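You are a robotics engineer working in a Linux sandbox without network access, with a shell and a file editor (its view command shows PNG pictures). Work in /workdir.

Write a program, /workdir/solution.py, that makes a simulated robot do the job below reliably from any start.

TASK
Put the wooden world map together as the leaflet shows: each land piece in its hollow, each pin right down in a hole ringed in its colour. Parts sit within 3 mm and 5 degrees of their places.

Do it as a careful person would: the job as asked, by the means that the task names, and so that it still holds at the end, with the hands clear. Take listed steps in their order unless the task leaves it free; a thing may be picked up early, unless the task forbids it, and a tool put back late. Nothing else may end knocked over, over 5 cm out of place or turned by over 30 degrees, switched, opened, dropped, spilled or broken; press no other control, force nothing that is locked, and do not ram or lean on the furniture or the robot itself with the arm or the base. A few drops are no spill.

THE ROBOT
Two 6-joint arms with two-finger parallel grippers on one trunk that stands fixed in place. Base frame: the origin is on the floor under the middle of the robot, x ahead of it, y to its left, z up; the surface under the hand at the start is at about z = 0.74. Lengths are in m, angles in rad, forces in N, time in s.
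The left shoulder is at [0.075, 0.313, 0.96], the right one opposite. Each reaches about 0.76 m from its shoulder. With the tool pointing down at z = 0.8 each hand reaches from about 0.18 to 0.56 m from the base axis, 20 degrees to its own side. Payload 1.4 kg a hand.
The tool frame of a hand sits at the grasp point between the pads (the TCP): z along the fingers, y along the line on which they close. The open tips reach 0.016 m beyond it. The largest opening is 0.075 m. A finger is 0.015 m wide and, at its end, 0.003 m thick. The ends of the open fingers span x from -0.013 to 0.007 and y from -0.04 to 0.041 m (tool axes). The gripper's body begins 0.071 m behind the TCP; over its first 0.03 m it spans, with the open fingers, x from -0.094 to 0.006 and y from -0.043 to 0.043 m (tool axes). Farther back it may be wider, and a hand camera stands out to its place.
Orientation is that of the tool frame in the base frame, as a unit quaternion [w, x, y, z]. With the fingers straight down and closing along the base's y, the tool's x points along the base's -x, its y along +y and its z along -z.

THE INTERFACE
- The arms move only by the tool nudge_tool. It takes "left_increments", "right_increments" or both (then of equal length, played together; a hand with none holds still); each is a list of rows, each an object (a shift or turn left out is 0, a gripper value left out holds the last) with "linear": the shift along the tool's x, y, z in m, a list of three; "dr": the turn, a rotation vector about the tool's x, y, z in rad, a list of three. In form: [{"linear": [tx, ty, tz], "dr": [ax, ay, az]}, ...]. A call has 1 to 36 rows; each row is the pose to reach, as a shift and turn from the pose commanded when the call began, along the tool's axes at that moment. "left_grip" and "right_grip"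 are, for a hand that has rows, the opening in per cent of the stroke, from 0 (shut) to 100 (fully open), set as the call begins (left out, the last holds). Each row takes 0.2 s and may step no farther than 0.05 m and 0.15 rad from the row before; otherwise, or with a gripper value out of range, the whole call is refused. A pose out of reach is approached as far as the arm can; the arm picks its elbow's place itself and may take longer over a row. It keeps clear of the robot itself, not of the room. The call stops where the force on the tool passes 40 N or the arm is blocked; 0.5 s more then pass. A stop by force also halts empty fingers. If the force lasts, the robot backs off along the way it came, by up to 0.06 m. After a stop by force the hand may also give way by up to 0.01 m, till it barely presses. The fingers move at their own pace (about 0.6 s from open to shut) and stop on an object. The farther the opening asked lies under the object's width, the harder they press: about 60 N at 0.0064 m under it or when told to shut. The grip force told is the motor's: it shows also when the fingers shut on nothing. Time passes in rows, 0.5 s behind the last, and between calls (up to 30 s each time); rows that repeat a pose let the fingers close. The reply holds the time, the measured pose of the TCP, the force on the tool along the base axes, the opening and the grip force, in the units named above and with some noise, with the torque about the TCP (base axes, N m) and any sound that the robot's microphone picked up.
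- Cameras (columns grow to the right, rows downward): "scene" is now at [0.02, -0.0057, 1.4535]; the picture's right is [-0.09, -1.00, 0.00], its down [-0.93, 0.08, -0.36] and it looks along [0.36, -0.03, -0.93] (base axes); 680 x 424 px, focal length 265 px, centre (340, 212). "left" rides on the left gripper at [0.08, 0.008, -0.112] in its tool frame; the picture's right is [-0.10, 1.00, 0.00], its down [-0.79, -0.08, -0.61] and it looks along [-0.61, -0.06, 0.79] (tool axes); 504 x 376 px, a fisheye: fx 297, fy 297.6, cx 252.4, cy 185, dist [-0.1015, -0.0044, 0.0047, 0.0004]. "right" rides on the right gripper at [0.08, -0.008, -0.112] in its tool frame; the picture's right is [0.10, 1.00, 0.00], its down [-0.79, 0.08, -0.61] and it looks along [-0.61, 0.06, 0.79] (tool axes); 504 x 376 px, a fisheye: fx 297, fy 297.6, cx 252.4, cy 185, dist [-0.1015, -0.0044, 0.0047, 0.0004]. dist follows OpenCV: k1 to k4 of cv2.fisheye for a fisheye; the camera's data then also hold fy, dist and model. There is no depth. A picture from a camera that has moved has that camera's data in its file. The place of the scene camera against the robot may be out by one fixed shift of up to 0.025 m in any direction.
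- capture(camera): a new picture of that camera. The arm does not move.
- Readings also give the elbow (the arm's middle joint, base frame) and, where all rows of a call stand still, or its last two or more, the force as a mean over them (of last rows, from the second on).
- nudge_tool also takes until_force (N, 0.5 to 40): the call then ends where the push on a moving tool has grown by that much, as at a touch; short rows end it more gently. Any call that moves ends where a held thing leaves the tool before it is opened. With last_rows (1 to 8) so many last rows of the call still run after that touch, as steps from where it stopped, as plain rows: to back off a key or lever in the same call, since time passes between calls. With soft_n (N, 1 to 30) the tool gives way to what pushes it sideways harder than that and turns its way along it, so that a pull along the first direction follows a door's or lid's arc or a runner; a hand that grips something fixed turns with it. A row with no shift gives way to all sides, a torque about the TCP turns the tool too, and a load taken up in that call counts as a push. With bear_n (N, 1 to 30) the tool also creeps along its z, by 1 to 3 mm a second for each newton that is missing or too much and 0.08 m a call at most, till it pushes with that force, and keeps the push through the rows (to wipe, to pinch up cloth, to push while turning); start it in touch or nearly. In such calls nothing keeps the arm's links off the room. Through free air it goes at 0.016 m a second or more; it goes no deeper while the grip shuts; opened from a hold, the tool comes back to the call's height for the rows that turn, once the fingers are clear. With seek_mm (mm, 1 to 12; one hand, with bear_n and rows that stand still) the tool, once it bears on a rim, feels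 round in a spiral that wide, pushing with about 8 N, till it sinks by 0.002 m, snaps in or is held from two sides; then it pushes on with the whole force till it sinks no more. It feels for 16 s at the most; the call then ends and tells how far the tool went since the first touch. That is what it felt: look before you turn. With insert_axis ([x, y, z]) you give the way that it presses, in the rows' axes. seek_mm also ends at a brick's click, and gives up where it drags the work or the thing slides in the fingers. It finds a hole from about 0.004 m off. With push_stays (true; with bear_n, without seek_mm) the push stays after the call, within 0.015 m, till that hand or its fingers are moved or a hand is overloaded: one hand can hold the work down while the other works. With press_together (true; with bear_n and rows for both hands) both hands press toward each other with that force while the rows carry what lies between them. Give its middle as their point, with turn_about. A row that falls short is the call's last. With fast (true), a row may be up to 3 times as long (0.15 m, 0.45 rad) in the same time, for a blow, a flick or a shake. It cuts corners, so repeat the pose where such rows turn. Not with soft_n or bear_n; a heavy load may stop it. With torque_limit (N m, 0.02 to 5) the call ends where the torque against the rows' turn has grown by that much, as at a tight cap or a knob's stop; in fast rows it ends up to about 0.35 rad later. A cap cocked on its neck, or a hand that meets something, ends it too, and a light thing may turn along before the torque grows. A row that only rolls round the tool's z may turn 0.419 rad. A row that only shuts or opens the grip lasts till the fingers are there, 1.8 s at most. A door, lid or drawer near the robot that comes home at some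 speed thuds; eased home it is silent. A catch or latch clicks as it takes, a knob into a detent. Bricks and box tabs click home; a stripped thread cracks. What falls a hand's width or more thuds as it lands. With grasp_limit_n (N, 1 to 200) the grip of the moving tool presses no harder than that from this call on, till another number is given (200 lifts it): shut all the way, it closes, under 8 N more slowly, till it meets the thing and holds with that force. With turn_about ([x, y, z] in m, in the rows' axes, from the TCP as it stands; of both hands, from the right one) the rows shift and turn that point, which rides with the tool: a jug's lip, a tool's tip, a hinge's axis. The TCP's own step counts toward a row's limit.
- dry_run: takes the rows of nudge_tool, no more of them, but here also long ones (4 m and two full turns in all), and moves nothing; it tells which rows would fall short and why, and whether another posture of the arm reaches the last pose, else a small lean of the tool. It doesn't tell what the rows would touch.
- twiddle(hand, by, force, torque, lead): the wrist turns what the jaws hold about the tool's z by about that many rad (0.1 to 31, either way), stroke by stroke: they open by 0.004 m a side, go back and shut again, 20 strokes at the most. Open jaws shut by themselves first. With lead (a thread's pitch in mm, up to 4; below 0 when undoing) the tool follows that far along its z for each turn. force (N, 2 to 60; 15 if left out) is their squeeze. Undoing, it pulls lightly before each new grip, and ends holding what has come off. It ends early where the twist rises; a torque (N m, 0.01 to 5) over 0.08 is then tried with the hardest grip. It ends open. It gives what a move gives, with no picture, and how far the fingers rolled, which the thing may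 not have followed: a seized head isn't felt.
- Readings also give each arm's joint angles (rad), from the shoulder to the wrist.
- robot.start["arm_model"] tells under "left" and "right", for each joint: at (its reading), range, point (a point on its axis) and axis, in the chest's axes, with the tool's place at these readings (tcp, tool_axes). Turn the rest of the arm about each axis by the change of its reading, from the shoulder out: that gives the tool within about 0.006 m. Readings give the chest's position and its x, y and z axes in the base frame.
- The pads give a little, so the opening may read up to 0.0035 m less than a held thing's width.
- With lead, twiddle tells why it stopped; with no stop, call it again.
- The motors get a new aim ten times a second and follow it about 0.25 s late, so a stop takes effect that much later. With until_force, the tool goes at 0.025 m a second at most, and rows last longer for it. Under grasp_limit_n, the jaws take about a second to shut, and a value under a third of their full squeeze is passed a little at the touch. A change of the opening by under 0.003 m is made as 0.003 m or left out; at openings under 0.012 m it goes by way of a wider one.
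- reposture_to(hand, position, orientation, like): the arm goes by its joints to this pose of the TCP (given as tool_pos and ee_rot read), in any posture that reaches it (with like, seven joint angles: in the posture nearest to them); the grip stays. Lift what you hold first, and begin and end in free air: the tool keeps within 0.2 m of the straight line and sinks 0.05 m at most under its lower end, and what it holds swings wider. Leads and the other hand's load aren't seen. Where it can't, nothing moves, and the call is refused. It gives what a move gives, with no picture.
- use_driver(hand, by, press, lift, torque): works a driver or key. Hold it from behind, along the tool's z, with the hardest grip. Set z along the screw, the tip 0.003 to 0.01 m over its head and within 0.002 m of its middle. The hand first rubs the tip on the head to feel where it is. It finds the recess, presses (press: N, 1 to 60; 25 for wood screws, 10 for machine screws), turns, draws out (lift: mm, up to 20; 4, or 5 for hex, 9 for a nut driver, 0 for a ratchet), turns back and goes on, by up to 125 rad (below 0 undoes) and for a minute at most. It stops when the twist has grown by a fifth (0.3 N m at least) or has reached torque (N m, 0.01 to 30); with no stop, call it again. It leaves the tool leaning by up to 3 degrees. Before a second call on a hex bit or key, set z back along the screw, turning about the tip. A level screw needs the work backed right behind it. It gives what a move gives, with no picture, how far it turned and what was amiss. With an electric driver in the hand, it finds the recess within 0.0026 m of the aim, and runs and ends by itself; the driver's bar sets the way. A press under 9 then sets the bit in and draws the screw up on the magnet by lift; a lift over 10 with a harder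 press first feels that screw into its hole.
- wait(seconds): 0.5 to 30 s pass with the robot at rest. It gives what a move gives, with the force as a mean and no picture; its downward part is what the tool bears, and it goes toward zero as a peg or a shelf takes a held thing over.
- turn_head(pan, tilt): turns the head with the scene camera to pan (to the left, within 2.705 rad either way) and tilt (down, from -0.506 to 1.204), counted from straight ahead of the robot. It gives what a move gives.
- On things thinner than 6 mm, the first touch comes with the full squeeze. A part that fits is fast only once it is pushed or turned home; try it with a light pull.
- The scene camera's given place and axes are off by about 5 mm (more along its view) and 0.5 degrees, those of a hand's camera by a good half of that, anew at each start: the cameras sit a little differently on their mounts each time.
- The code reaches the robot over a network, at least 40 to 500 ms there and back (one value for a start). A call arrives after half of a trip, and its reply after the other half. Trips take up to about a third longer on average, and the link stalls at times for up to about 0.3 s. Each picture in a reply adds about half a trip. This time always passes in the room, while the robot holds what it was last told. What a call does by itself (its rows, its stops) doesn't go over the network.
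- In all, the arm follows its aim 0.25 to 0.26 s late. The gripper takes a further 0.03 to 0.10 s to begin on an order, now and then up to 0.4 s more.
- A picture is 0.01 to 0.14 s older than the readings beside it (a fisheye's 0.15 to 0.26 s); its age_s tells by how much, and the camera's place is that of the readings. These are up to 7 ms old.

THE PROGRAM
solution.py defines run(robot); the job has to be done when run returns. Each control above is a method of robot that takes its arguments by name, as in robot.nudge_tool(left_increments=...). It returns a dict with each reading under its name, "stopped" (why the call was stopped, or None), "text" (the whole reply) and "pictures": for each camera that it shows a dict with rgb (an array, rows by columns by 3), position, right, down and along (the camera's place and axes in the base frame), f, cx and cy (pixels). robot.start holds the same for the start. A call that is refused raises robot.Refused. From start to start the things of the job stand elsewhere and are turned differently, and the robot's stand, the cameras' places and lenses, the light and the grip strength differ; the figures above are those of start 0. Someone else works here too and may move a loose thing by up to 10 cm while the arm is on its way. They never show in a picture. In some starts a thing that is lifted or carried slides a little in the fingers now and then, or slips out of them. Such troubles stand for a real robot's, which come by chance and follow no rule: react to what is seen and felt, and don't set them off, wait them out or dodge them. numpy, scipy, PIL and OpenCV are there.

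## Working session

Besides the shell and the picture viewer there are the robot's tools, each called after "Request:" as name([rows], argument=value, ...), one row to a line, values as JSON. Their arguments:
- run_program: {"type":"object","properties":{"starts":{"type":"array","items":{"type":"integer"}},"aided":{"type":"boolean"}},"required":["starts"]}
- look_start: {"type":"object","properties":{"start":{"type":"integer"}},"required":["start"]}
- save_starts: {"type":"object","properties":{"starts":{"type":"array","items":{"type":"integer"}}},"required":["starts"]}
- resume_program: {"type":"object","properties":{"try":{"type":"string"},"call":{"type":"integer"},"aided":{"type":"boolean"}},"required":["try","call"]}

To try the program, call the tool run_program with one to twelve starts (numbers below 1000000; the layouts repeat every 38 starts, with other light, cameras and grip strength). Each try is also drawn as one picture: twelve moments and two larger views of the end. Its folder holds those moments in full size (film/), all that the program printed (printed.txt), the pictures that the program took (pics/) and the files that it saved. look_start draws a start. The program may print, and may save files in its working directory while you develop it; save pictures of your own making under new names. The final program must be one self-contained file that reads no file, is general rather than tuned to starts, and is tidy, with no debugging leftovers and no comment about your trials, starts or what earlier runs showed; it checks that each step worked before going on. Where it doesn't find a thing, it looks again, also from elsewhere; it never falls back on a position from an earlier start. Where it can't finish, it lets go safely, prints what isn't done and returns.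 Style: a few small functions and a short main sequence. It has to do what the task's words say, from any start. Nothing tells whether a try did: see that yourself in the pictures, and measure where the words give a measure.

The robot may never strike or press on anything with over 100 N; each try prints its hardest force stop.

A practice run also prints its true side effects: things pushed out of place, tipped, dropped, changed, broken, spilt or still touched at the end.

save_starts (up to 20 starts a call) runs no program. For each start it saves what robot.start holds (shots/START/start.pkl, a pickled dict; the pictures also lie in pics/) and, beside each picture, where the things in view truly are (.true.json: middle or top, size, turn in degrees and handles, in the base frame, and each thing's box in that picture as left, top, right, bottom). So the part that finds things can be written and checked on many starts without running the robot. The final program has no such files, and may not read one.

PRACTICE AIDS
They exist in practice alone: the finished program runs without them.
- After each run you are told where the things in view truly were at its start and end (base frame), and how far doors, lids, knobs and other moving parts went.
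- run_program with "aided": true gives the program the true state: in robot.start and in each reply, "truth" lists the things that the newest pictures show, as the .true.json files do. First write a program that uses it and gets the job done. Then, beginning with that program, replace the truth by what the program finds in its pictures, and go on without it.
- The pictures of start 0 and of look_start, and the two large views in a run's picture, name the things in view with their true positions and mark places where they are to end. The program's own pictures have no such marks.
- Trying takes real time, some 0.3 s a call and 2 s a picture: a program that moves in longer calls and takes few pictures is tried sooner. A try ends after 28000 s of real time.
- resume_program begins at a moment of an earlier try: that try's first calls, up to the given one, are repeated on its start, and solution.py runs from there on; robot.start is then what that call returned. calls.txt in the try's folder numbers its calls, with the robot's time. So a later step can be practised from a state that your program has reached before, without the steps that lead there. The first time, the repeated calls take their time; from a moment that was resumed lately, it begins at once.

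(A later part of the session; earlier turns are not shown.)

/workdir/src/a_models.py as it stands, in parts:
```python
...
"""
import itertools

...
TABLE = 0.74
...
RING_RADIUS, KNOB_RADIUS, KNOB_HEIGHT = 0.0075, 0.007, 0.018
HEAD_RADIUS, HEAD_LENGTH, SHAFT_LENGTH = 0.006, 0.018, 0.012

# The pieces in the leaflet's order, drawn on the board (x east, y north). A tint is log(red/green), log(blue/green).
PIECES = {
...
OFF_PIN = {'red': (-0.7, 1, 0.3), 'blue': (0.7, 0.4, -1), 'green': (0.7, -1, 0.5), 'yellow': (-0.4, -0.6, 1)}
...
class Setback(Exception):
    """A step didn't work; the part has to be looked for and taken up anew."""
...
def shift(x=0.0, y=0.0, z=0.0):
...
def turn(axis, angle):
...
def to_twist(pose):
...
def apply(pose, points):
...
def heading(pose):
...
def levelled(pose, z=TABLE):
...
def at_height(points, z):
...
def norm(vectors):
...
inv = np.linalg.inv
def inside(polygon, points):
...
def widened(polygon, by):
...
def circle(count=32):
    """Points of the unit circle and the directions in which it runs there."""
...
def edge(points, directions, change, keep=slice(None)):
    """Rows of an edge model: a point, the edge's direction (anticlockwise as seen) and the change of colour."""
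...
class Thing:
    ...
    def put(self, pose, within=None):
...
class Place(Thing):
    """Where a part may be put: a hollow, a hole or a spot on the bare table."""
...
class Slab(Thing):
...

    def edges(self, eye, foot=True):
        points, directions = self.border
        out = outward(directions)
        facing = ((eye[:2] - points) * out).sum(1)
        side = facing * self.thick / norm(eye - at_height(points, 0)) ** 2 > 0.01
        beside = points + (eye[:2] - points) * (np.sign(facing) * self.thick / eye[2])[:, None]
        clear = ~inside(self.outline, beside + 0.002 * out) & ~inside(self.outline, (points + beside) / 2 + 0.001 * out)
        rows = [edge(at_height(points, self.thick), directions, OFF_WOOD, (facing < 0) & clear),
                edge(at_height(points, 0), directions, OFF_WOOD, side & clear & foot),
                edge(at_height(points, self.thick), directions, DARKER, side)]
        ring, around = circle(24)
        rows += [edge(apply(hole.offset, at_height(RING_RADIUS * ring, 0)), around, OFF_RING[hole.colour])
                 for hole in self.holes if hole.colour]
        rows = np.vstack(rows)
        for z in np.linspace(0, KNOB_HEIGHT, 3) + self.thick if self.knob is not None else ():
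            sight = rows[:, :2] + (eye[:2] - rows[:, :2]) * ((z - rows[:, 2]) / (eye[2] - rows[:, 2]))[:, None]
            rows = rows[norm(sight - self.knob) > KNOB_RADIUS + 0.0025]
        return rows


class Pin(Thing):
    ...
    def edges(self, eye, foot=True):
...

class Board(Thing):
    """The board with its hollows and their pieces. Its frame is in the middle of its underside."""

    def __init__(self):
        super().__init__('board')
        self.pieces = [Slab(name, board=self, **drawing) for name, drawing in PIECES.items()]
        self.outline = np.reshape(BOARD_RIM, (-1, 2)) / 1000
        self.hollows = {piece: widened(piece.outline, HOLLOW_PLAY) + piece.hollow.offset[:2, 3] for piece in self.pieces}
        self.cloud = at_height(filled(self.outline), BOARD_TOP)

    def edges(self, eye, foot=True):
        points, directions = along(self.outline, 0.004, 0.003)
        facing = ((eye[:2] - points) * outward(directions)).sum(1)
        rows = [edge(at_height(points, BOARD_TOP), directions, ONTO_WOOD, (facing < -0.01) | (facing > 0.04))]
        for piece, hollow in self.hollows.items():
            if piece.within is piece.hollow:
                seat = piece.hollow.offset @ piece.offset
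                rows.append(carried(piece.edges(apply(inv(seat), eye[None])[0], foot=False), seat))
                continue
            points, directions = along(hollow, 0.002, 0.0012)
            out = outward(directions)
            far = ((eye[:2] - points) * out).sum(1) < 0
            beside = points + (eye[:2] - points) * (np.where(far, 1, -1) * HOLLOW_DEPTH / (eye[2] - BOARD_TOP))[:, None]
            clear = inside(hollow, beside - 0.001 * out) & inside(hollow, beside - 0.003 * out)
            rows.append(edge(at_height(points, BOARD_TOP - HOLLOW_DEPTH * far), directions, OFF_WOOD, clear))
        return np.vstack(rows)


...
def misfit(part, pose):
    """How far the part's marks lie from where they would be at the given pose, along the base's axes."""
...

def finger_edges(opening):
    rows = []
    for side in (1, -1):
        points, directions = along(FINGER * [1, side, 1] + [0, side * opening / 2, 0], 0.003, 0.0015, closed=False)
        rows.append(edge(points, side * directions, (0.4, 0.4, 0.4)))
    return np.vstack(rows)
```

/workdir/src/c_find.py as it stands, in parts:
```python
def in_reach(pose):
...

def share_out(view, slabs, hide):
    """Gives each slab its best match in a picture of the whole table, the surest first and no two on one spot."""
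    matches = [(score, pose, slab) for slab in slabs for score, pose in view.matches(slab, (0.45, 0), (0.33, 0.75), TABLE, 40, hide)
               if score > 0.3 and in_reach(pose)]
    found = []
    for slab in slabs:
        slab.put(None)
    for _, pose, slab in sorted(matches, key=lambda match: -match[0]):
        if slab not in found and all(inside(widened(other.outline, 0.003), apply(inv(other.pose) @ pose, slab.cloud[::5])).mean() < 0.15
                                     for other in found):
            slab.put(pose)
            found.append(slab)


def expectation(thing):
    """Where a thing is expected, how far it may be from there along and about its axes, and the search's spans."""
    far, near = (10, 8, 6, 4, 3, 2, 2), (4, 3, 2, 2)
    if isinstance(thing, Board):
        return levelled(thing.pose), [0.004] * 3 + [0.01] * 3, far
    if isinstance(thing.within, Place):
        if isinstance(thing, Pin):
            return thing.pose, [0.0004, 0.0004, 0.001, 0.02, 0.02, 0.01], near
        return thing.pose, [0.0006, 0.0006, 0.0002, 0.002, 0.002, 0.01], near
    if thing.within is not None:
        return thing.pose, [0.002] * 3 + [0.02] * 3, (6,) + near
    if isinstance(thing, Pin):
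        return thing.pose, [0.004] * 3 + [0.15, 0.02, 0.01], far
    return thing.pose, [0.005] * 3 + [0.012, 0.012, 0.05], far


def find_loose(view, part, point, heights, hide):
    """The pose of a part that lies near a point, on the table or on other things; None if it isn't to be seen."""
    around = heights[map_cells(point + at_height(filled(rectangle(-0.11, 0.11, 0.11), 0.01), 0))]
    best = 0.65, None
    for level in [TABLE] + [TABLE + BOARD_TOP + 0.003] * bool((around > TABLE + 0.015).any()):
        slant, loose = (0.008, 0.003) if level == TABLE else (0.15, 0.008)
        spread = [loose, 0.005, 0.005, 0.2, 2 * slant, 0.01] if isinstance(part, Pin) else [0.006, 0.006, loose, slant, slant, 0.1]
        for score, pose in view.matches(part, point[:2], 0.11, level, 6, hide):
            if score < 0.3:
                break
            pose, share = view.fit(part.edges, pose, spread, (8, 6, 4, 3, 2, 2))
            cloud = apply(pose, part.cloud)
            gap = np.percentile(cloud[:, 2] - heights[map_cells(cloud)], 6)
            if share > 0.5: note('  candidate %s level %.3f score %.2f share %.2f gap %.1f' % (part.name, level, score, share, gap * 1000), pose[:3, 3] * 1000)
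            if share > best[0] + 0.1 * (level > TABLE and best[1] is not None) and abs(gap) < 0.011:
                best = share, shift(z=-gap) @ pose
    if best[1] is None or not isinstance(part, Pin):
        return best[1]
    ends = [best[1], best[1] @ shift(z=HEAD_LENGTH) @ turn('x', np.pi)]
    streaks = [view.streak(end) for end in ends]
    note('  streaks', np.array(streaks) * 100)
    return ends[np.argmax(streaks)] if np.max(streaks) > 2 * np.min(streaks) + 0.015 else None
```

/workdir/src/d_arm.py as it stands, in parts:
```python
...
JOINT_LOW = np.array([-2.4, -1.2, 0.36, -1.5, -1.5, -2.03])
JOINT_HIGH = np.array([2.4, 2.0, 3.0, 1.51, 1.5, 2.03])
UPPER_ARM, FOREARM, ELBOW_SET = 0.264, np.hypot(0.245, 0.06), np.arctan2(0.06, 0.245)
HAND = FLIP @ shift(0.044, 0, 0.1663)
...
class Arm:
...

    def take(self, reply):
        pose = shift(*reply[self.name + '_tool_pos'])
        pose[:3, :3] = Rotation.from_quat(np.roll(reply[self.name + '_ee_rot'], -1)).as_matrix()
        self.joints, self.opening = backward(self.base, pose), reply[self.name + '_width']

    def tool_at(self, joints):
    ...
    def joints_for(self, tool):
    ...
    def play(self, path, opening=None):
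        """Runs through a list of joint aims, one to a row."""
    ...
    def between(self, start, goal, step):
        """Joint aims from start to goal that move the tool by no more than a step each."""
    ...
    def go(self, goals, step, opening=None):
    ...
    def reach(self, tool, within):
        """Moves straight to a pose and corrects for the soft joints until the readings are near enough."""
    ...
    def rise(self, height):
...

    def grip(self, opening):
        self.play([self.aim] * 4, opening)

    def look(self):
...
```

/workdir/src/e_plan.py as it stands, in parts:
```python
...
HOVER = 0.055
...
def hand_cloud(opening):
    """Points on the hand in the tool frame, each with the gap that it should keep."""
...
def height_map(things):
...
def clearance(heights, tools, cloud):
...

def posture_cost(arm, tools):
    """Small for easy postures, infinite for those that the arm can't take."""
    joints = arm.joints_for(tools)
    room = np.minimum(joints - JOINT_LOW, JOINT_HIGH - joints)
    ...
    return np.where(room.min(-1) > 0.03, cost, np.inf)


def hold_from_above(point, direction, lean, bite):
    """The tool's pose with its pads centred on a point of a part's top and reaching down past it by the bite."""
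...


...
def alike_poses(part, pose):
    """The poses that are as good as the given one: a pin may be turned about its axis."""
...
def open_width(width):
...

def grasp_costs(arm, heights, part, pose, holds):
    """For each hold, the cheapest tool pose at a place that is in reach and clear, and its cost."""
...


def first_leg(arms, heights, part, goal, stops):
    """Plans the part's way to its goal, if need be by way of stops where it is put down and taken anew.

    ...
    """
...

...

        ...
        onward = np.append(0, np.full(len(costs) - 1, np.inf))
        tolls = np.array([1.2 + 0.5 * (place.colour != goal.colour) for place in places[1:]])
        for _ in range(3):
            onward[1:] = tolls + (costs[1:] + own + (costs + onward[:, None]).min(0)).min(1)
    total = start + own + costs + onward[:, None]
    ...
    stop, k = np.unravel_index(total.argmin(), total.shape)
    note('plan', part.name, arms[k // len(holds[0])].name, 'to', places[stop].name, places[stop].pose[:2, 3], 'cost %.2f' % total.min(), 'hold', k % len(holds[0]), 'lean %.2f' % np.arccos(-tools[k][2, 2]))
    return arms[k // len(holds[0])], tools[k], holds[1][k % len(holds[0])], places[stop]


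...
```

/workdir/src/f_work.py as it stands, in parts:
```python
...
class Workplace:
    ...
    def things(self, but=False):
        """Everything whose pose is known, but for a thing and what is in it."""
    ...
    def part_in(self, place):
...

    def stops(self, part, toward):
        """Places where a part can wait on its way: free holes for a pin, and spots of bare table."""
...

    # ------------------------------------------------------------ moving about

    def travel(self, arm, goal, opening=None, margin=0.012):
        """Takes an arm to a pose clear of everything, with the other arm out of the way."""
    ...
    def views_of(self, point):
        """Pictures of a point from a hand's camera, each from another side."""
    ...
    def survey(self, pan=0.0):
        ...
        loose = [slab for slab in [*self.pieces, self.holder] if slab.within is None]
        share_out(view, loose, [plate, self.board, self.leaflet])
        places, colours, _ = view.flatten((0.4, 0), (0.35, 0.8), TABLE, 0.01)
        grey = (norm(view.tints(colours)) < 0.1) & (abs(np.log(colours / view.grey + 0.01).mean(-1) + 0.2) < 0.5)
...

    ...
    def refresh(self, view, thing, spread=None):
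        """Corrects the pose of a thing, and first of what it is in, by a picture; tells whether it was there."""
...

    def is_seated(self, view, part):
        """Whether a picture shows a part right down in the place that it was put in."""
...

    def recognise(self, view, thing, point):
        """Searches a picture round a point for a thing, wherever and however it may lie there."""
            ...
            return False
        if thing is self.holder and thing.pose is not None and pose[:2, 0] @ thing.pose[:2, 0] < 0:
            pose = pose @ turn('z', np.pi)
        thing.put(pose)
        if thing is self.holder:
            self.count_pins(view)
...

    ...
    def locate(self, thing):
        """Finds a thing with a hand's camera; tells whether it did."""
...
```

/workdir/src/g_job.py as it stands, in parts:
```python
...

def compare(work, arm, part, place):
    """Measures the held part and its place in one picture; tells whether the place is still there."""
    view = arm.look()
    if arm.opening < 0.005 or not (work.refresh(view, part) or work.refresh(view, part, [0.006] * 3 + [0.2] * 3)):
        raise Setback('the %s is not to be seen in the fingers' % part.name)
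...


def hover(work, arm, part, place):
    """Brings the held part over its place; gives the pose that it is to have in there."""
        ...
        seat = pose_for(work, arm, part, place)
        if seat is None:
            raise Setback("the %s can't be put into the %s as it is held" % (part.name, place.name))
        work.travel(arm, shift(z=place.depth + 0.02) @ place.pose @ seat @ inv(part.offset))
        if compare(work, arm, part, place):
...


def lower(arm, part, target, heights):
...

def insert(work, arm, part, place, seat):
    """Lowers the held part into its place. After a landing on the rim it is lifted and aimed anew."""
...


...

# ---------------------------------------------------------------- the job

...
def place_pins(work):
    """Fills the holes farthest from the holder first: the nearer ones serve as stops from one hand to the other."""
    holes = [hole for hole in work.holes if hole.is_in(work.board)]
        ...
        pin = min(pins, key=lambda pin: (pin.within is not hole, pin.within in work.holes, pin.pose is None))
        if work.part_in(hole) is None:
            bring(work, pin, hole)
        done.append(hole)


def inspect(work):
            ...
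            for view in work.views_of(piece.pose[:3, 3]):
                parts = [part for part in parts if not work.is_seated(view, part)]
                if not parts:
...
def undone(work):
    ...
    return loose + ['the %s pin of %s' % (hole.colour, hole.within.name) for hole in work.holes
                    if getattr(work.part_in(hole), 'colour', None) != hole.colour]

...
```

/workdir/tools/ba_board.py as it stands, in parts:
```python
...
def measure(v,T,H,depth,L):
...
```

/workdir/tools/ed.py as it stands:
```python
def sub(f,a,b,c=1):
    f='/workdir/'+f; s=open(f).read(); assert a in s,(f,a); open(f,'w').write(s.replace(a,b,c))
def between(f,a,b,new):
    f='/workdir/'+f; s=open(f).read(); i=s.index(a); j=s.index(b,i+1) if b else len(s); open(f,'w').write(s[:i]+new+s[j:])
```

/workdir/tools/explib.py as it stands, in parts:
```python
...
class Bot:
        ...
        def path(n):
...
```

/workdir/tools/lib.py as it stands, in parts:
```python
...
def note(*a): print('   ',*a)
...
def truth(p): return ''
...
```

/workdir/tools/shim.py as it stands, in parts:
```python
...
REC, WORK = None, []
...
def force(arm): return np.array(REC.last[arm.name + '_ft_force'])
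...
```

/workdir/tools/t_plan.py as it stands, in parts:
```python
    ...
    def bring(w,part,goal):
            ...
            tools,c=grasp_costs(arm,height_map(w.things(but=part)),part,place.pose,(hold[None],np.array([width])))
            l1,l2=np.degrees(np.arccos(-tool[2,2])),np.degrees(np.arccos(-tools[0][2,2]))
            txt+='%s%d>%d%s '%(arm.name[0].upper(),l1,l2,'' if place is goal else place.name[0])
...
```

View /workdir/v/m.png

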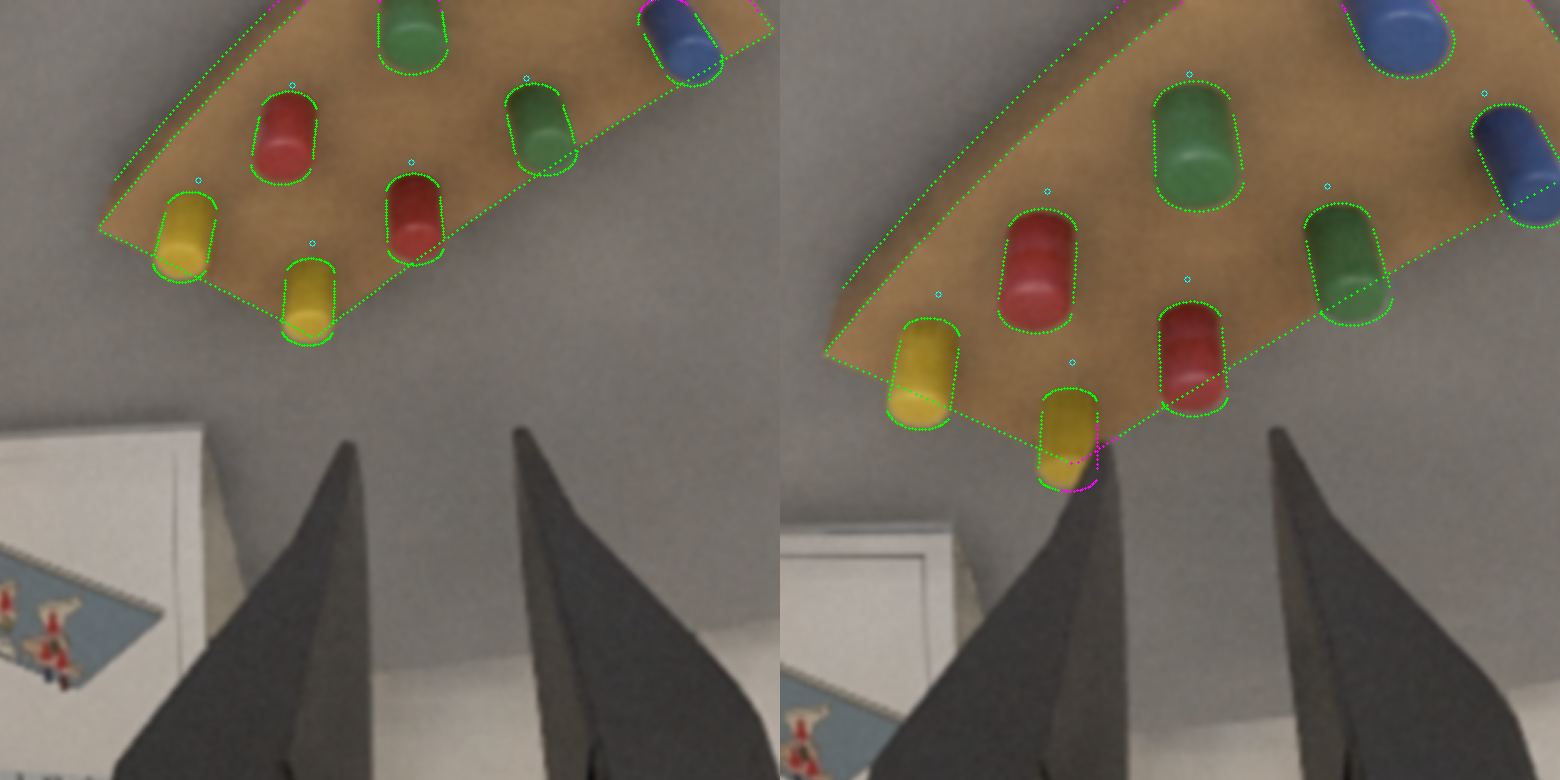

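```bash
cd /workdir && python - <<'E'
import sys; sys.path.insert(0,'tools')
from ed import *
between('src/a_models.py',"    def edges(self, eye, foot=True):\n        ring, around = circle(56)","class Board",'''    def edges(self, eye, foot=True):
        ring, around = circle(56)
        radius, rounding = 0.00565, 0.0005
        near = ring @ eye[:2] - radius
        rows = []
        for z, way in ((HEAD_LENGTH - rounding, 1), (rounding, -1))[:1 + foot]:
            end_seen = way * (eye[2] - z) > 0
            shown = (near if not end_seen else -near) > 0.2 * norm(eye[:2])
            rows.append(edge(at_height(radius * ring, z), around * (way if end_seen else -way), OFF_PIN[self.colour], shown))
        across = np.array([-eye[1], eye[0]]) / norm(eye[:2])
        heights = np.linspace(0.002 if foot else 0.008, HEAD_LENGTH - 0.002, 14)
        for way in (1, -1):
            rows.append(edge(at_height(np.tile(way * radius * across, (14, 1)), heights),
                             np.tile([0, 0, way], (14, 1)), OFF_PIN[self.colour]))
        return np.vstack(rows)


''')
sub('src/a_models.py',"HEAD_RADIUS, HEAD_LENGTH, SHAFT_LENGTH = 0.006, 0.018, 0.012\n","HEAD_RADIUS, HEAD_LENGTH, SHAFT_LENGTH = 0.006, 0.018, 0.012\nRIGHT_DOWN, PIN_PUSH = 0.0018, 30.0\n")
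sub('src/a_models.py',"def finger_edges(","""def sits_in(part, place):
    return part.within is place and part.offset[2, 3] < RIGHT_DOWN


def settled(part):
    \"\"\"The pose of a part in its place without the noise of measuring: level, and right down unless it stands proud.\"\"\"
    x, y = (0, 0) if isinstance(part, Pin) else part.offset[:2, 3]
    z = 0 if sits_in(part, part.within) else part.offset[2, 3]
    return part.within.pose @ shift(x, y, z) @ turn('z', heading(part.offset))


def finger_edges(""")
between('src/c_find.py',"def share_out(","def find_loose",'''def share_out(view, slabs, hide):
    """Gives each slab its best match in a picture of the whole table, the surest first and no two on one spot."""
    matches = [(score, pose, slab) for slab in slabs for score, pose in view.matches(slab, (0.45, 0), (0.33, 0.75), TABLE, 40, hide)
               if score > 0.3 and in_reach(pose)]
    found = {}
    for _, pose, slab in sorted(matches, key=lambda match: -match[0]):
        overlaps = [inside(widened(other.outline, 0.003), apply(inv(found[other]) @ pose, slab.cloud[::5])).mean() for other in found]
        if slab not in found and max(overlaps, default=0) < 0.15:
            found[slab] = pose
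    return found


def expectation(thing):
    """Where a thing is expected, how far it may be from there along and about its axes, and the search's spans."""
    far, near = (10, 8, 6, 4, 3, 2, 2), (4, 3, 2, 2)
    if isinstance(thing, Board):
        return levelled(thing.pose), [0.004] * 3 + [0.01] * 3, far
    if isinstance(thing, Pin):
        if isinstance(thing.within, Place):
            return settled(thing), [0.0005] * 3 + [0.005] * 3 + [3], near
        if thing.within is not None:
            return thing.pose, [0.0007, 0.0007, 0.0012] + [0.005] * 3 + [3], (6,) + near
        return thing.pose, [0.004] * 3 + [0.15, 0.005, 0.005, 0.3], far
    if isinstance(thing.within, Place):
        return settled(thing), [0.0006, 0.0006, 0.0003, 0.003, 0.003, 0.01], near
    if thing.within is not None:
        return thing.pose, [0.002] * 3 + [0.02] * 3, (6,) + near
    return thing.pose, [0.005] * 3 + [0.012, 0.012, 0.05], far


''')
sub('src/c_find.py',"[loose, 0.005, 0.005, 0.2, 2 * slant, 0.01] if","[loose, 0.005, 0.005, 0.2, slant, 0.005, 0.3] if")
sub('src/d_arm.py',"UPPER_ARM, FOREARM","STIFFNESS = np.array([80, 80, 80, 10, 10, 10])\nUPPER_ARM, FOREARM")
sub('src/d_arm.py',"    def grip(self",'''    def push(self, point, way, force):
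        """Pushes a point of the hand straight down a short way, aiming each soft joint as far beyond as the force needs."""
        levers = apply(self.tool_at(self.joints + 1e-4 * np.eye(6)) @ inv(self.tool), point[None])[:, 0, 2] - point[2]
        with contextlib.suppress(Setback):
            self.go([self.joints_for(shift(z=-way) @ self.tool) - force * levers / 1e-4 / STIFFNESS], 0.008)
        note('PUSHED', (self.aim - self.joints) * 1000, REC.last[self.name + '_ft_force'])
        self.go([self.joints], 0.02)

    def grip(self''')
sub('src/a_models.py',"import itertools","import contextlib\nimport itertools")
sub('src/f_work.py',"        share_out(view, loose, [plate, self.board, self.leaflet])\n","        for slab, pose in share_out(view, loose, [plate, self.board, self.leaflet]).items():\n            self.found_loose(slab, pose)\n")
between('src/f_work.py',"    def stops(self","    # ------------------------------------------------------------ moving",'''    def found_loose(self, thing, pose):
        """Notes where a thing lies. The holder looks the same either way round, so it is taken to have turned least."""
        turned_round = thing is self.holder and thing.pose is not None and pose[:2, 0] @ thing.pose[:2, 0] < 0
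        thing.put(pose @ turn('z', np.pi * turned_round))

    def free_spots(self, part, toward):
        """Spots of bare table with room for a part, first those on its way toward a point."""
        taken = np.vstack([self.not_table, *(apply(thing.pose, thing.cloud[::7])[:, :2] for thing in self.things(but=part))])
        spots = np.mgrid[0.22:0.62:0.02, -0.6:0.61:0.02].reshape(2, -1).T
        spots = spots[KDTree(taken).query(spots)[0] > norm(part.cloud).max() + 0.025]
        return spots[np.argsort(norm(spots - part.pose[:2, 3]) + 1.5 * norm(spots - toward[:2]))]

    def stops(self, part, toward):
        """Places where a part can wait on its way: spots of bare table and, for a pin, free holes of the holder."""
        chosen = []
        for spot in self.free_spots(part, toward):
            if len(chosen) < 20 and all(norm(spot - other) > 0.055 for other in chosen):
                chosen.append(spot)
        places = [Place('spot on the table', shift(*spot, TABLE + part.thick) @ turn('z', direction) @ part.under_top)
                  for spot in chosen for direction in np.radians(np.arange(0, 360, 45))]
        holes = self.holder.holes if isinstance(part, Pin) and self.holder.pose is not None else []
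        return places + [hole for hole in holes if self.part_in(hole) is None]

''')
between('src/f_work.py',"    def is_seated(self","    def recognise",'''    def check(self, view, part):
        """Measures how a part sits in the place that it was put in; tells whether it is in there."""
        place, offset = part.within, part.offset
        if isinstance(part, Pin):
            heights, spread = (0, 0.006), [0.0003, 0.0003, 0.004, 0.005, 0.005, 0.005, 0.5]
        else:
            heights, spread = (0,), [0.002, 0.002, 0.003, 0.03, 0.03, 0.03]
        for height in heights:
            part.offset = levelled(offset, height)
            if self.refresh(view, part, spread):
                off = misfit(part, place.pose).mean(0)
                note('CHECK', part.name, off * 1000, to_twist(part.offset)[3:] * 1000, truth(part))
                if norm(off[:2]) < 0.0025 and (sits_in(part, place) or isinstance(part, Pin)):
                    part.put(settled(part), place)
                    return True
        return False

''')
sub('src/f_work.py',"""        if thing is self.holder and thing.pose is not None and pose[:2, 0] @ thing.pose[:2, 0] < 0:
            pose = pose @ turn('z', np.pi)
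        thing.put(pose)
""","""        self.found_loose(thing, pose)
""")
sub('src/e_plan.py',"        tolls = np.array([1.2 + 0.5 * (place.colour != goal.colour) for place in places[1:]])\n","")
sub('src/e_plan.py',"onward[1:] = tolls + ","onward[1:] = 1.2 + ")
sub('src/e_plan.py',"np.arccos(-tools[k][2, 2]))","np.arccos(min(1, -tools[k][2, 2])))")
between('src/g_job.py',"def take(","def compare",'''def approach(work, arm, part, hold, height, spread=None):
    """Looks at a part and brings the open fingers to a height above their hold on it."""
    before = part.pose
    if not work.refresh(arm.look(), part, spread) or norm(misfit(part, before)[:, :2]).max() > 0.02:
        raise Setback('the %s is no longer where it was' % part.name)
    tool, within = shift(z=height) @ part.pose @ hold, 0.0013 + 0.15 * abs(height)
    arm.reach(tool, within if height >= 0 else np.inf)
    note('at', to_twist(inv(tool) @ arm.tool) * 1000, force(arm))
    if height >= 0 and norm(arm.tool[:3, 3] - tool[:3, 3]) > within + 0.003:
        raise Setback("the fingers can't get down to the %s" % part.name)


def grasp(work, arm, part, tool, width):
    """Shuts the fingers on a part, guided by the hand's camera. Beside a lying pin they first feel for the ground."""
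    hold, spread = inv(part.pose) @ tool, None
    work.travel(arm, shift(z=HOVER) @ tool, open_width(width))
    approach(work, arm, part, hold, 0.022)
    if isinstance(part, Pin) and part.within is None:
        approach(work, arm, part, hold, -0.012)
        arm.play([arm.joints] * 2)
        part.put(shift(z=(arm.tool - part.pose @ hold)[2, 3] + 0.0014) @ part.pose)
        spread = [0.0001, 0.004, 0.004, 0.15, 0.005, 0.005, 3]
    approach(work, arm, part, hold, 0, spread)
    arm.grip(0)
    note('width %.1f %.1f' % (width * 1000, arm.opening * 1000))
    if not -0.005 < arm.opening - width < 0.003:
        arm.grip(open_width(width))
        raise Setback('the fingers missed the %s' % part.name)
    work.refresh(arm.look(), part, spread)


def pose_for(work, arm, part, place):
    """The part's pose in a place, relative to that, which suits the way it is held."""
    holds, heights = (inv(part.offset)[None], np.array([arm.opening])), height_map(work.things(but=arm))
    for leeway in (0, 0.002, 0.004):
        tools, costs = grasp_costs(arm, heights, part, place.pose, holds, leeway)
        if np.isfinite(costs[0]):
            return inv(place.pose) @ tools[0] @ part.offset
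    raise Setback("the %s can't be put into the %s as it is held" % (part.name, place.name))


''')
sub('src/g_job.py',"""        if seat is None:
            raise Setback("the %s can't be put into the %s as it is held" % (part.name, place.name))
""","")
sub('src/g_job.py',"work.refresh(view, part, [0.006] * 3 + [0.2] * 3))","work.refresh(view, part, [0.006] * 3 + [0.2] * 3 + [0.3]))")
between('src/e_plan.py',"def posture_cost","def hold_from_above",'''def posture_cost(arm, tools, spare=0.04):
    """Small for easy postures, infinite for those that leave a joint less than the given angle to spare."""
    joints = arm.joints_for(tools)
    room = np.minimum(joints - JOINT_LOW, JOINT_HIGH - joints)
    cost = 0.1 * abs(joints[..., 5]) + 0.2 * abs(joints[..., 4]) + 2 * np.maximum(0.25 - room, 0).sum(-1)
    return np.where(room.min(-1) > spare, cost, np.inf)


''')
between('src/e_plan.py',"def grasp_costs","def first_leg",'''def grasp_costs(arm, heights, part, pose, holds, leeway=0.0):
    """For each hold, the cheapest tool pose at a place that is in reach and clear, and its cost."""
    tools = alike_poses(part, pose) @ holds[0][:, None]
    costs = np.maximum(*(posture_cost(arm, shift(z=z) @ tools, 0.04 - 14 * leeway) for z in (0, HOVER)))
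    openings = np.ceil(open_width(holds[1]) / 0.002) * 0.002
    for opening in np.unique(openings):
        chosen = np.isfinite(costs) & (openings == opening)[:, None]
        gaps = clearance(heights, tools[chosen], hand_cloud(opening))
        costs[chosen] += np.where(gaps > -leeway, 0, np.inf)
    best = np.arange(len(costs)), costs.argmin(1)
    return tools[best], costs[best]


''')
between('src/g_job.py',"def insert(","# ---------------------------------------------------------------- the job",'''def measure(work, arm, part, place, seat):
    """How far the held part is from its seat, along the base's axes."""
    if not compare(work, arm, part, place):
        raise Setback('the %s is no longer where it was' % place.name)
    note('INSERT', part.name, misfit(part, place.pose @ seat).mean(0) * 1000, to_twist(inv(place.pose @ seat) @ part.pose)[3:] * 1000, force(arm), truth(part))
    return misfit(part, place.pose @ seat).mean(0)


def insert(work, arm, part, place, seat):
    """Lowers the held part into its place. After a landing on the rim it is lifted and aimed anew."""
    target = place.pose @ seat
    for attempt in range(14):
        aside = 0.1 * place.depth * np.sqrt(max(attempt - 3, 0)) * circle(13)[0][5 * attempt % 13]
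        heights = (place.depth + 0.008, place.depth - 0.001, -0.008) if attempt else (place.depth + 0.003,)
        lower(arm, part, shift(*aside) @ target, heights)
        off = measure(work, arm, part, place, seat)
        if attempt and off[2] < place.depth - 0.0012:
            if place.colour is None:
                return
            arm.push(part.pose[:3, 3], off[2], PIN_PUSH)
            if measure(work, arm, part, place, seat)[2] < 0.75 * place.depth:
                return
        target = shift(*0.8 * (aside - off[:2])) @ target @ turn('z', -0.8 * heading(inv(place.pose @ seat) @ part.pose))
    raise Setback("the %s doesn't go into the %s" % (part.name, place.name))


def let_go(arm, part, place=None):
    arm.play([arm.joints] * 2)
    part.put(part.pose, place)
    arm.grip(open_width(arm.opening))
    arm.rise(HOVER)


def move(work, part, goal):
    """Takes a part one leg toward its goal, or pushes it home if it stands proud in there."""
    arm, tool, width, place = first_leg(work.arms, height_map(work.things(but=part)), part, goal,
                                        lambda: work.stops(part, goal.pose[:3, 3]))
    grasp(work, arm, part, tool, width)
    if part.within is place:
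        arm.push(part.pose[:3, 3], part.offset[2, 3], 1.15 * PIN_PUSH)
    else:
        part.put(part.pose, arm)
        arm.rise(0.04)
        seat = hover(work, arm, part, place)
        if not place.depth:
            lower(arm, part, place.pose @ seat, (0.006, -0.012))
            return let_go(arm, part)
        insert(work, arm, part, place, seat)
    let_go(arm, part, place)
    if not any(work.check(view, part) for view in itertools.chain([arm.look()], work.views_of(place.pose[:3, 3]))):
        part.put(part.pose)
        raise Setback("the %s doesn't sit right in the %s" % (part.name, place.name))


def put_aside(work, arm, part):
    """Sets a part down, as it is held, on the nearest free spot of the table."""
    spots = work.free_spots(part, part.pose[:3, 3])
    tools = shift(*(spots - part.pose[:2, 3]).T, TABLE - apply(part.pose, part.cloud)[:, 2].min()) @ arm.tool
    gaps = clearance(height_map(work.things(but=arm)), tools, hand_cloud(open_width(arm.opening)))
    tools = tools[np.isfinite(posture_cost(arm, tools)) & (gaps > -0.006)]
    if not len(tools):
        raise Setback('there is no room to put the %s down' % part.name)
    work.travel(arm, shift(z=0.04) @ tools[0])
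    arm.go([arm.joints_for(shift(z=-0.01) @ tools[0])], 0.005)
    let_go(arm, part)


def free_hands(work):
    """After a setback: lifts the hands clear, and puts down what they still hold."""
    for arm in list(work.unparked):
        arm.rise(max(TABLE + 0.1 - arm.tool[2, 3], 0))
        part = work.part_in(arm)
        if part is not None and arm.opening > 0.005:
            put_aside(work, arm, part)
        elif part is not None:
            part.put(levelled(part.pose, TABLE + part.thick) @ part.under_top)


def bring(work, part, goal):
    """Takes a part to its goal. After a setback it is looked for and taken up anew."""
    troubled = False
    for _ in range(8):
        try:
            if troubled or any(work.part_in(arm) for arm in work.arms):
                free_hands(work)
            if (troubled or part.within is None) and not work.locate(part):
                return
            if not sits_in(part, goal):
                move(work, part, goal)
            if sits_in(part, goal):
                return
            troubled = False
        except Setback as setback:
            note('SETBACK', setback)
            troubled = True


''')
sub('src/g_job.py',"        if work.part_in(hole) is None:\n","        if work.part_in(hole) in (None, pin) and not sits_in(pin, hole):\n")
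sub('src/g_job.py',"work.is_seated(view, part)","work.check(view, part)")
sub('src/g_job.py',"if getattr(work.part_in(hole), 'colour', None) != hole.colour]","if not any(sits_in(pin, hole) for pin in work.pins)]")
sub('src/g_job.py','''"""Fills the holes farthest from the holder first: the nearer ones serve as stops from one hand to the other."""''','''"""Fills the holes farthest from the holder first, while no pins stand in the way of the leaning hand."""''')
sub('tools/t_plan.py',"l1,l2=np.degrees(np.arccos(-tool[2,2])),np.degrees(np.arccos(-tools[0][2,2]))","l1,l2=np.degrees(np.arccos(np.clip([-tool[2,2],-tools[0][2,2]],-1,1)))+.5")
E
python tools/build.py --calls 700 --setbacks 4
```

```text
1492 lines
```

Request:
run_program(starts=[1,2,3,7,8,20], aided=true)

```text
start 1: the program ran to its end; ended at 646 s after 361 calls; force stops 0; side effects: none; picture: runs/017_start1/film.png
truly, at the start (base frame, m): map board middle [0.382, -0.115, 0.749], turned -96.0 degrees; north america piece middle [0.375, 0.226, 0.756], turned -100.0 degrees; south america piece middle [0.498, 0.358, 0.747], turned -55.0 degrees; greenland piece middle [0.47, 0.168, 0.747], turned 129.0 degrees; africa piece middle [0.419, -0.442, 0.756], turned -77.0 degrees; europe piece middle [0.488, -0.606, 0.747], turned 161.0 degrees; asia piece middle [0.252, -0.447, 0.756], turned -88.0 degrees; australia piece middle [0.533, -0.443, 0.747], turned 180.0 degrees; blue map pin middle [0.556, 0.234, 0.761], turned -62.0 degrees; green map pin middle [0.573, 0.202, 0.761], turned -62.0 degrees; red map pin middle [0.59, 0.17, 0.761], turned -62.0 degrees; yellow map pin middle [0.607, 0.139, 0.761], turned -62.0 degrees; blue map pin middle [0.587, 0.251, 0.761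], turned -62.0 degrees; green map pin middle [0.604, 0.219, 0.761], turned -62.0 degrees; red map pin middle [0.621, 0.187, 0.761], turned -62.0 degrees; yellow map pin middle [0.639, 0.156, 0.761], turned -62.0 degrees
truly, at the end (base frame, m): map board middle [0.382, -0.115, 0.749], turned -96.0 degrees; north america piece middle [0.436, 0.019, 0.77], turned -96.0 degrees; south america piece middle [0.34, -0.034, 0.761], turned -96.0 degrees; greenland piece middle [0.47, -0.065, 0.761], turned -96.0 degrees; africa piece middle [0.363, -0.125, 0.77], turned -96.0 degrees; europe piece middle [0.438, -0.143, 0.761], turned -96.0 degrees; asia piece middle [0.41, -0.239, 0.77], turned -96.0 degrees; australia piece middle [0.311, -0.259, 0.761], turned -96.0 degrees; blue map pin middle [0.554, 0.235, 0.761], turned -48.0 degrees; green map pin middle [0.572, 0.204, 0.761], turned -57.0 degrees; red map pin middle [0.59, 0.173, 0.761], turned -57.0 degrees; yellow map pin middle [0.337, -0.068, 0.765], turned 58.0 degrees; blue map pin middle [0.311, -0.26, 0.771], turned -126.0 degrees; green map pin middle [0.395, -0.241, 0.771], turned -113.0 degrees; red map pin middle [0.621, 0.19, 0.761], turned -54.0 degrees; yellow map pin middle [0.394, -0.201, 0.771], turned -104.0 degrees
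                                                                                                                                                                                                                                                                                                                                                                                                                                                                                                                                                                                                                                                                                                                                                                                                                                                                                                                                                                                                                                                                                                                                                                                                                                                                                                                                                                                                                                                                                                                                                                                                                                                                                                                                                                                                                                                                                                                                                                                                                                                                                                                                                                                                                                                                                                                                                                                                 
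real 1211 s, cpu 22 s, setbacks 4 undone ['the green pin of South America', 'the red pin of North America', 'the blue pin of North America', 'the red pin of Europe', 'the yellow pin of Africa']

start 2: the program ran to its end; ended at 871 s after 479 calls; force stops 0; side effects: none; picture: runs/017_start2/film.png
truly, at the start (base frame, m): map board middle [0.391, -0.034, 0.749], turned -89.0 degrees; north america piece middle [0.344, 0.33, 0.756], turned -86.0 degrees; south america piece middle [0.499, 0.463, 0.747], turned 71.0 degrees; greenland piece middle [0.445, 0.301, 0.747], turned -91.0 degrees; africa piece middle [0.432, -0.359, 0.756], turned -92.0 degrees; europe piece middle [0.573, -0.516, 0.747], turned 2.0 degrees; asia piece middle [0.278, -0.387, 0.756], turned -105.0 degrees; australia piece middle [0.537, -0.383, 0.747], turned 20.0 degrees; blue map pin middle [0.534, 0.349, 0.761], turned -73.0 degrees; green map pin middle [0.545, 0.314, 0.761], turned -73.0 degrees; red map pin middle [0.556, 0.28, 0.761], turned -73.0 degrees; yellow map pin middle [0.566, 0.246, 0.761], turned -73.0 degrees; blue map pin middle [0.569, 0.359, 0.761], turned -73.0 degrees; green map pin middle [0.579, 0.325, 0.761], turned -73.0 degrees; red map pin middle [0.59, 0.291, 0.761], turned -73.0 degrees; yellow map pin middle [0.6, 0.256, 0.761], turned -73.0 degrees
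truly, at the end (base frame, m): map board middle [0.388, -0.032, 0.749], turned -88.0 degrees; north america piece middle [0.424, 0.107, 0.77], turned -88.0 degrees; south america piece middle [0.336, 0.041, 0.761], turned -88.0 degrees; greenland piece middle [0.47, 0.031, 0.761], turned -88.0 degrees; africa piece middle [0.371, -0.046, 0.77], turned -88.0 degrees; europe piece middle [0.448, -0.053, 0.761], turned -88.0 degrees; asia piece middle [0.434, -0.151, 0.77], turned -88.0 degrees; australia piece middle [0.338, -0.185, 0.761], turned -88.0 degrees; blue map pin middle [0.42, 0.077, 0.771], turned -118.0 degrees; green map pin middle [0.349, 0.041, 0.771], turned -88.0 degrees; red map pin middle [0.42, 0.109, 0.771], turned -48.0 degrees; yellow map pin middle [0.347, -0.058, 0.771], turned -42.0 degrees; blue map pin middle [0.339, -0.186, 0.771], turned 78.0 degrees; green map pin middle [0.42, -0.155, 0.771], turned -132.0 degrees; red map pin middle [0.449, -0.068, 0.771], turned -118.0 degrees; yellow map pin middle [0.412, -0.116, 0.771], turned -118.0 degrees
                                                                                                                                                                                                                                                                                                                                                                                                                                                                                                                                                                                                                                                                                                                                                                                                                                                                                                                                                                                                                                                                                                                                                                                                                                                                                                                                                     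                                                                                                                                                                                                                                                                                                                                                                                                                                                                                                                                                                                                                                                                                                                                                                                                                                                                                                                                                                                                                                                                                                                                                                                                  
real 1610 s, cpu 25 s, setbacks 3 undone []

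start 3: the program ran to its end; ended at 756 s after 330 calls; force stops 0; side effects: none; picture: runs/017_start3/film.png
truly, at the start (base frame, m): map board middle [0.375, -0.157, 0.749], turned -90.0 degrees; north america piece middle [0.251, 0.213, 0.756], turned -76.0 degrees; south america piece middle [0.38, 0.26, 0.747], turned -170.0 degrees; greenland piece middle [0.35, 0.141, 0.747], turned -81.0 degrees; africa piece middle [0.46, -0.459, 0.756], turned 3.0 degrees; europe piece middle [0.523, -0.593, 0.747], turned 138.0 degrees; asia piece middle [0.287, -0.58, 0.756], turned -107.0 degrees; australia piece middle [0.628, -0.423, 0.747], turned -169.0 degrees; blue map pin middle [0.549, 0.241, 0.761], turned -127.0 degrees; green map pin middle [0.527, 0.212, 0.761], turned -127.0 degrees; red map pin middle [0.505, 0.184, 0.761], turned -127.0 degrees; yellow map pin middle [0.483, 0.155, 0.761], turned -127.0 degrees; blue map pin middle [0.577, 0.219, 0.761], turned -127.0 degrees; green map pin middle [0.555, 0.19, 0.761], turned -127.0 degrees; red map pin middle [0.534, 0.162, 0.761], turned -127.0 degrees; yellow map pin middle [0.512, 0.133, 0.761], turned -127.0 degrees
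truly, at the end (base frame, m): map board middle [0.375, -0.157, 0.749], turned -90.0 degrees; north america piece middle [0.414, -0.019, 0.77], turned -90.0 degrees; south america piece middle [0.325, -0.082, 0.761], turned -90.0 degrees; greenland piece middle [0.458, -0.097, 0.761], turned -90.0 degrees; africa piece middle [0.357, -0.169, 0.77], turned -90.0 degrees; europe piece middle [0.434, -0.18, 0.761], turned -90.0 degrees; asia piece middle [0.416, -0.276, 0.77], turned -90.0 degrees; australia piece middle [0.32, -0.31, 0.764], turned -92.0 degrees; blue map pin middle [0.542, 0.534, 0.746], turned -57.0 degrees; green map pin middle [0.527, 0.212, 0.761], turned -127.0 degrees; yellow map pin middle [0.483, 0.155, 0.761], turned -127.0 degrees; blue map pin middle [0.577, 0.219, 0.761], turned -127.0 degrees; green map pin middle [0.555, 0.191, 0.761], turned -127.0 degrees; notebook middle [0.766, 0.44, 0.746], turned -80.0 degrees; pin holder middle [0.53, 0.187, 0.749], turned -127.0 degrees
                                                                                                                                                                                                                                                                                                                                                                                                                                                                                                                                                                                                                                                                                                                                                                                                                                                                                                                                                                                                                                                                                                                                                                                                                                                                                                                                                                                                                             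                                                                                                                                                                                                                                                                                                                                                                                                                                                                                                                                                                                                                                                                                                                                                                                                                                                                       
real 1089 s, cpu 31 s, setbacks 2 undone ['Australia', 'the green pin of South America', 'the red pin of North America', 'the blue pin of North America', 'the blue pin of Australia', 'the red pin of Europe', 'the yellow pin of Africa', 'the yellow pin of Asia', 'the green pin of Asia']

start 7: the program ran to its end; ended at 568 s after 303 calls; force stops 0; side effects: gr pin blue1 is still touched; picture: runs/017_start7/film.png
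truly, at the start (base frame, m): map board middle [0.374, -0.057, 0.749], turned -94.0 degrees; north america piece middle [0.311, 0.27, 0.756], turned -92.0 degrees; south america piece middle [0.435, 0.315, 0.747], turned -82.0 degrees; greenland piece middle [0.46, 0.23, 0.747], turned -18.0 degrees; africa piece middle [0.44, -0.436, 0.756], turned 77.0 degrees; europe piece middle [0.306, -0.572, 0.747], turned 14.0 degrees; asia piece middle [0.259, -0.423, 0.756], turned -101.0 degrees; australia piece middle [0.564, -0.355, 0.747], turned 0.0 degrees; blue map pin middle [0.566, 0.309, 0.761], turned -103.0 degrees; green map pin middle [0.558, 0.274, 0.761], turned -103.0 degrees; red map pin middle [0.55, 0.239, 0.761], turned -103.0 degrees; yellow map pin middle [0.542, 0.204, 0.761], turned -103.0 degrees; blue map pin middle [0.601, 0.301, 0.761], turned -103.0 degrees; green map pin middle [0.593, 0.266, 0.761], turned -103.0 degrees; red map pin middle [0.585, 0.231, 0.761], turned -103.0 degrees; yellow map pin middle [0.627, 0.199, 0.746], turned -94.0 degrees
truly, at the end (base frame, m): map board middle [0.374, -0.057, 0.749], turned -94.0 degrees; north america piece middle [0.424, 0.078, 0.77], turned -94.0 degrees; south america piece middle [0.33, 0.021, 0.761], turned -94.0 degrees; greenland piece middle [0.461, -0.003, 0.761], turned -94.0 degrees; africa piece middle [0.355, -0.068, 0.77], turned -94.0 degrees; europe piece middle [0.431, -0.084, 0.761], turned -94.0 degrees; asia piece middle [0.407, -0.179, 0.77], turned -95.0 degrees; australia piece middle [0.308, -0.203, 0.761], turned -93.0 degrees; blue map pin middle [0.307, -0.201, 0.796], turned 125.0 degrees
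                                                                                                                                                                                                                                                                                                                                                                                                                                                                                                                                                                                                                                                                                                                                                                                                                                                                                                                                                                                                                                                                                                                                                                                                                                                                                                                                                                                                                                                                                                                                                                                                                                                                                                                                                                                                                                                                                                                                                                                                                                                                                                                                                                                                                                                                                                                  
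real 747 s, cpu 27 s, setbacks 4 undone ['the green pin of South America', 'the red pin of North America', 'the blue pin of North America', 'the blue pin of Australia', 'the red pin of Europe', 'the yellow pin of Africa', 'the yellow pin of Asia', 'the green pin of Asia']

start 8: the program ran to its end; ended at 554 s after 306 calls; force stops 0; side effects: gr pin yellow1 is still touched; picture: runs/017_start8/film.png
truly, at the start (base frame, m): map board middle [0.38, -0.101, 0.749], turned -82.0 degrees; north america piece middle [0.227, 0.218, 0.756], turned -71.0 degrees; south america piece middle [0.355, 0.431, 0.747], turned 122.0 degrees; greenland piece middle [0.364, 0.212, 0.747], turned 115.0 degrees; africa piece middle [0.435, -0.409, 0.756], turned 77.0 degrees; europe piece middle [0.482, -0.523, 0.747], turned -88.0 degrees; asia piece middle [0.299, -0.5, 0.756], turned -81.0 degrees; australia piece middle [0.577, -0.444, 0.747], turned 12.0 degrees; blue map pin middle [0.358, 0.287, 0.746], turned 3.0 degrees; green map pin middle [0.539, 0.242, 0.761], turned -85.0 degrees; red map pin middle [0.542, 0.206, 0.761], turned -85.0 degrees; yellow map pin middle [0.545, 0.171, 0.761], turned -85.0 degrees; blue map pin middle [0.572, 0.281, 0.761], turned -85.0 degrees; green map pin middle [0.575, 0.245, 0.761], turned -85.0 degrees; red map pin middle [0.578, 0.209, 0.761], turned -85.0 degrees; yellow map pin middle [0.581, 0.173, 0.761], turned -85.0 degrees
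truly, at the end (base frame, m): map board middle [0.38, -0.101, 0.749], turned -82.0 degrees; north america piece middle [0.401, 0.042, 0.77], turned -83.0 degrees; south america piece middle [0.321, -0.033, 0.761], turned -82.0 degrees; greenland piece middle [0.454, -0.03, 0.761], turned -82.0 degrees; africa piece middle [0.364, -0.116, 0.77], turned -83.0 degrees; europe piece middle [0.441, -0.116, 0.761], turned -83.0 degrees; asia piece middle [0.436, -0.214, 0.77], turned -83.0 degrees; australia piece middle [0.344, -0.257, 0.761], turned -82.0 degrees; blue map pin middle [0.358, 0.287, 0.746], turned 3.0 degrees; green map pin middle [0.536, 0.242, 0.761], turned -84.0 degrees; yellow map pin middle [0.343, -0.134, 0.822], turned -120.0 degrees; blue map pin middle [0.345, -0.258, 0.771], turned -143.0 degrees; green map pin middle [0.422, -0.219, 0.771], turned -126.0 degrees; yellow map pin middle [0.411, -0.181, 0.771], turned -123.0 degrees; map leaflet middle [0.705, -0.138, 0.873], turned -93.0 degrees; pin holder middle [0.555, 0.226, 0.749], turned -84.0 degrees
                                                                                                                                                                                                                                                                                                                                                                                                                                                                                                                                                                                                                                                                                                                                                                                                                                                                                                                                                                                                                                                                                                                                                                                                                                                                                                                                                   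                                                                                                                                                                                                                                                                                                                                                                                                                                                                                                                                                                                                                                                                                                                                                                                                                                                                                                                                                                                                                                               
real 956 s, cpu 23 s, setbacks 4 undone ['the green pin of South America', 'the red pin of North America', 'the blue pin of North America', 'the red pin of Europe', 'the yellow pin of Africa']

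start 20: the program ran to its end; ended at 264 s after 139 calls; force stops 0; side effects: none; picture: runs/017_start20/film.png
truly, at the start (base frame, m): map board middle [0.396, 0.017, 0.749], turned -91.0 degrees; north america piece middle [0.223, 0.339, 0.756], turned -86.0 degrees; south america piece middle [0.34, 0.5, 0.747], turned -22.0 degrees; greenland piece middle [0.327, 0.336, 0.747], turned -83.0 degrees; africa piece middle [0.502, -0.275, 0.756], turned -78.0 degrees; europe piece middle [0.526, -0.447, 0.747], turned 111.0 degrees; asia piece middle [0.294, -0.371, 0.756], turned -89.0 degrees; australia piece middle [0.643, -0.367, 0.747], turned -100.0 degrees; blue map pin middle [0.564, 0.346, 0.761], turned -84.0 degrees; green map pin middle [0.567, 0.31, 0.761], turned -84.0 degrees; red map pin middle [0.571, 0.274, 0.761], turned -84.0 degrees; yellow map pin middle [0.429, 0.311, 0.746], turned -148.0 degrees; blue map pin middle [0.6, 0.349, 0.761], turned -84.0 degrees; green map pin middle [0.603, 0.313, 0.761], turned -84.0 degrees; red map pin middle [0.607, 0.278, 0.761], turned -84.0 degrees; yellow map pin middle [0.412, 0.375, 0.746], turned -18.0 degrees
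truly, at the end (base frame, m): map board middle [0.396, 0.017, 0.749], turned -91.0 degrees; north america piece middle [0.223, 0.339, 0.756], turned -86.0 degrees; south america piece middle [0.347, 0.093, 0.761], turned -91.0 degrees; greenland piece middle [0.48, 0.075, 0.761], turned -90.0 degrees; africa piece middle [0.502, -0.275, 0.756], turned -78.0 degrees; europe piece middle [0.526, -0.447, 0.747], turned 111.0 degrees; asia piece middle [0.294, -0.371, 0.756], turned -89.0 degrees; australia piece middle [0.643, -0.367, 0.747], turned -100.0 degrees; blue map pin middle [0.564, 0.346, 0.761], turned -84.0 degrees; green map pin middle [0.567, 0.31, 0.761], turned -84.0 degrees; red map pin middle [0.571, 0.274, 0.761], turned -84.0 degrees; yellow map pin middle [0.429, 0.311, 0.746], turned -148.0 degrees; blue map pin middle [0.6, 0.349, 0.761], turned -84.0 degrees; green map pin middle [0.603, 0.313, 0.761], turned -84.0 degrees; red map pin middle [0.607, 0.278, 0.761], turned -84.0 degrees; yellow map pin middle [0.412, 0.375, 0.746], turned -18.0 degrees
                                                                                                                                                                                                                                                                                                                                                                                                                                                                                                                                                                                                                                                                                                                                                                                                                                                                                                                                                                                                                                                                                                                                                                                                                                                                                                                                                         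                                                                                                                                                                                                                                                                                                                                                                                                                                                                                                                                                                                                                                                                                                                                                                                                                                                                                               
real 301 s, cpu 22 s, setbacks 4 undone ['North America', 'Australia', 'Europe', 'Africa', 'Asia', 'the green pin of South America', 'the red pin of North America', 'the blue pin of North America', 'the blue pin of Australia', 'the red pin of Europe', 'the yellow pin of Africa', 'the yellow pin of Asia', 'the green pin of Asia']
```

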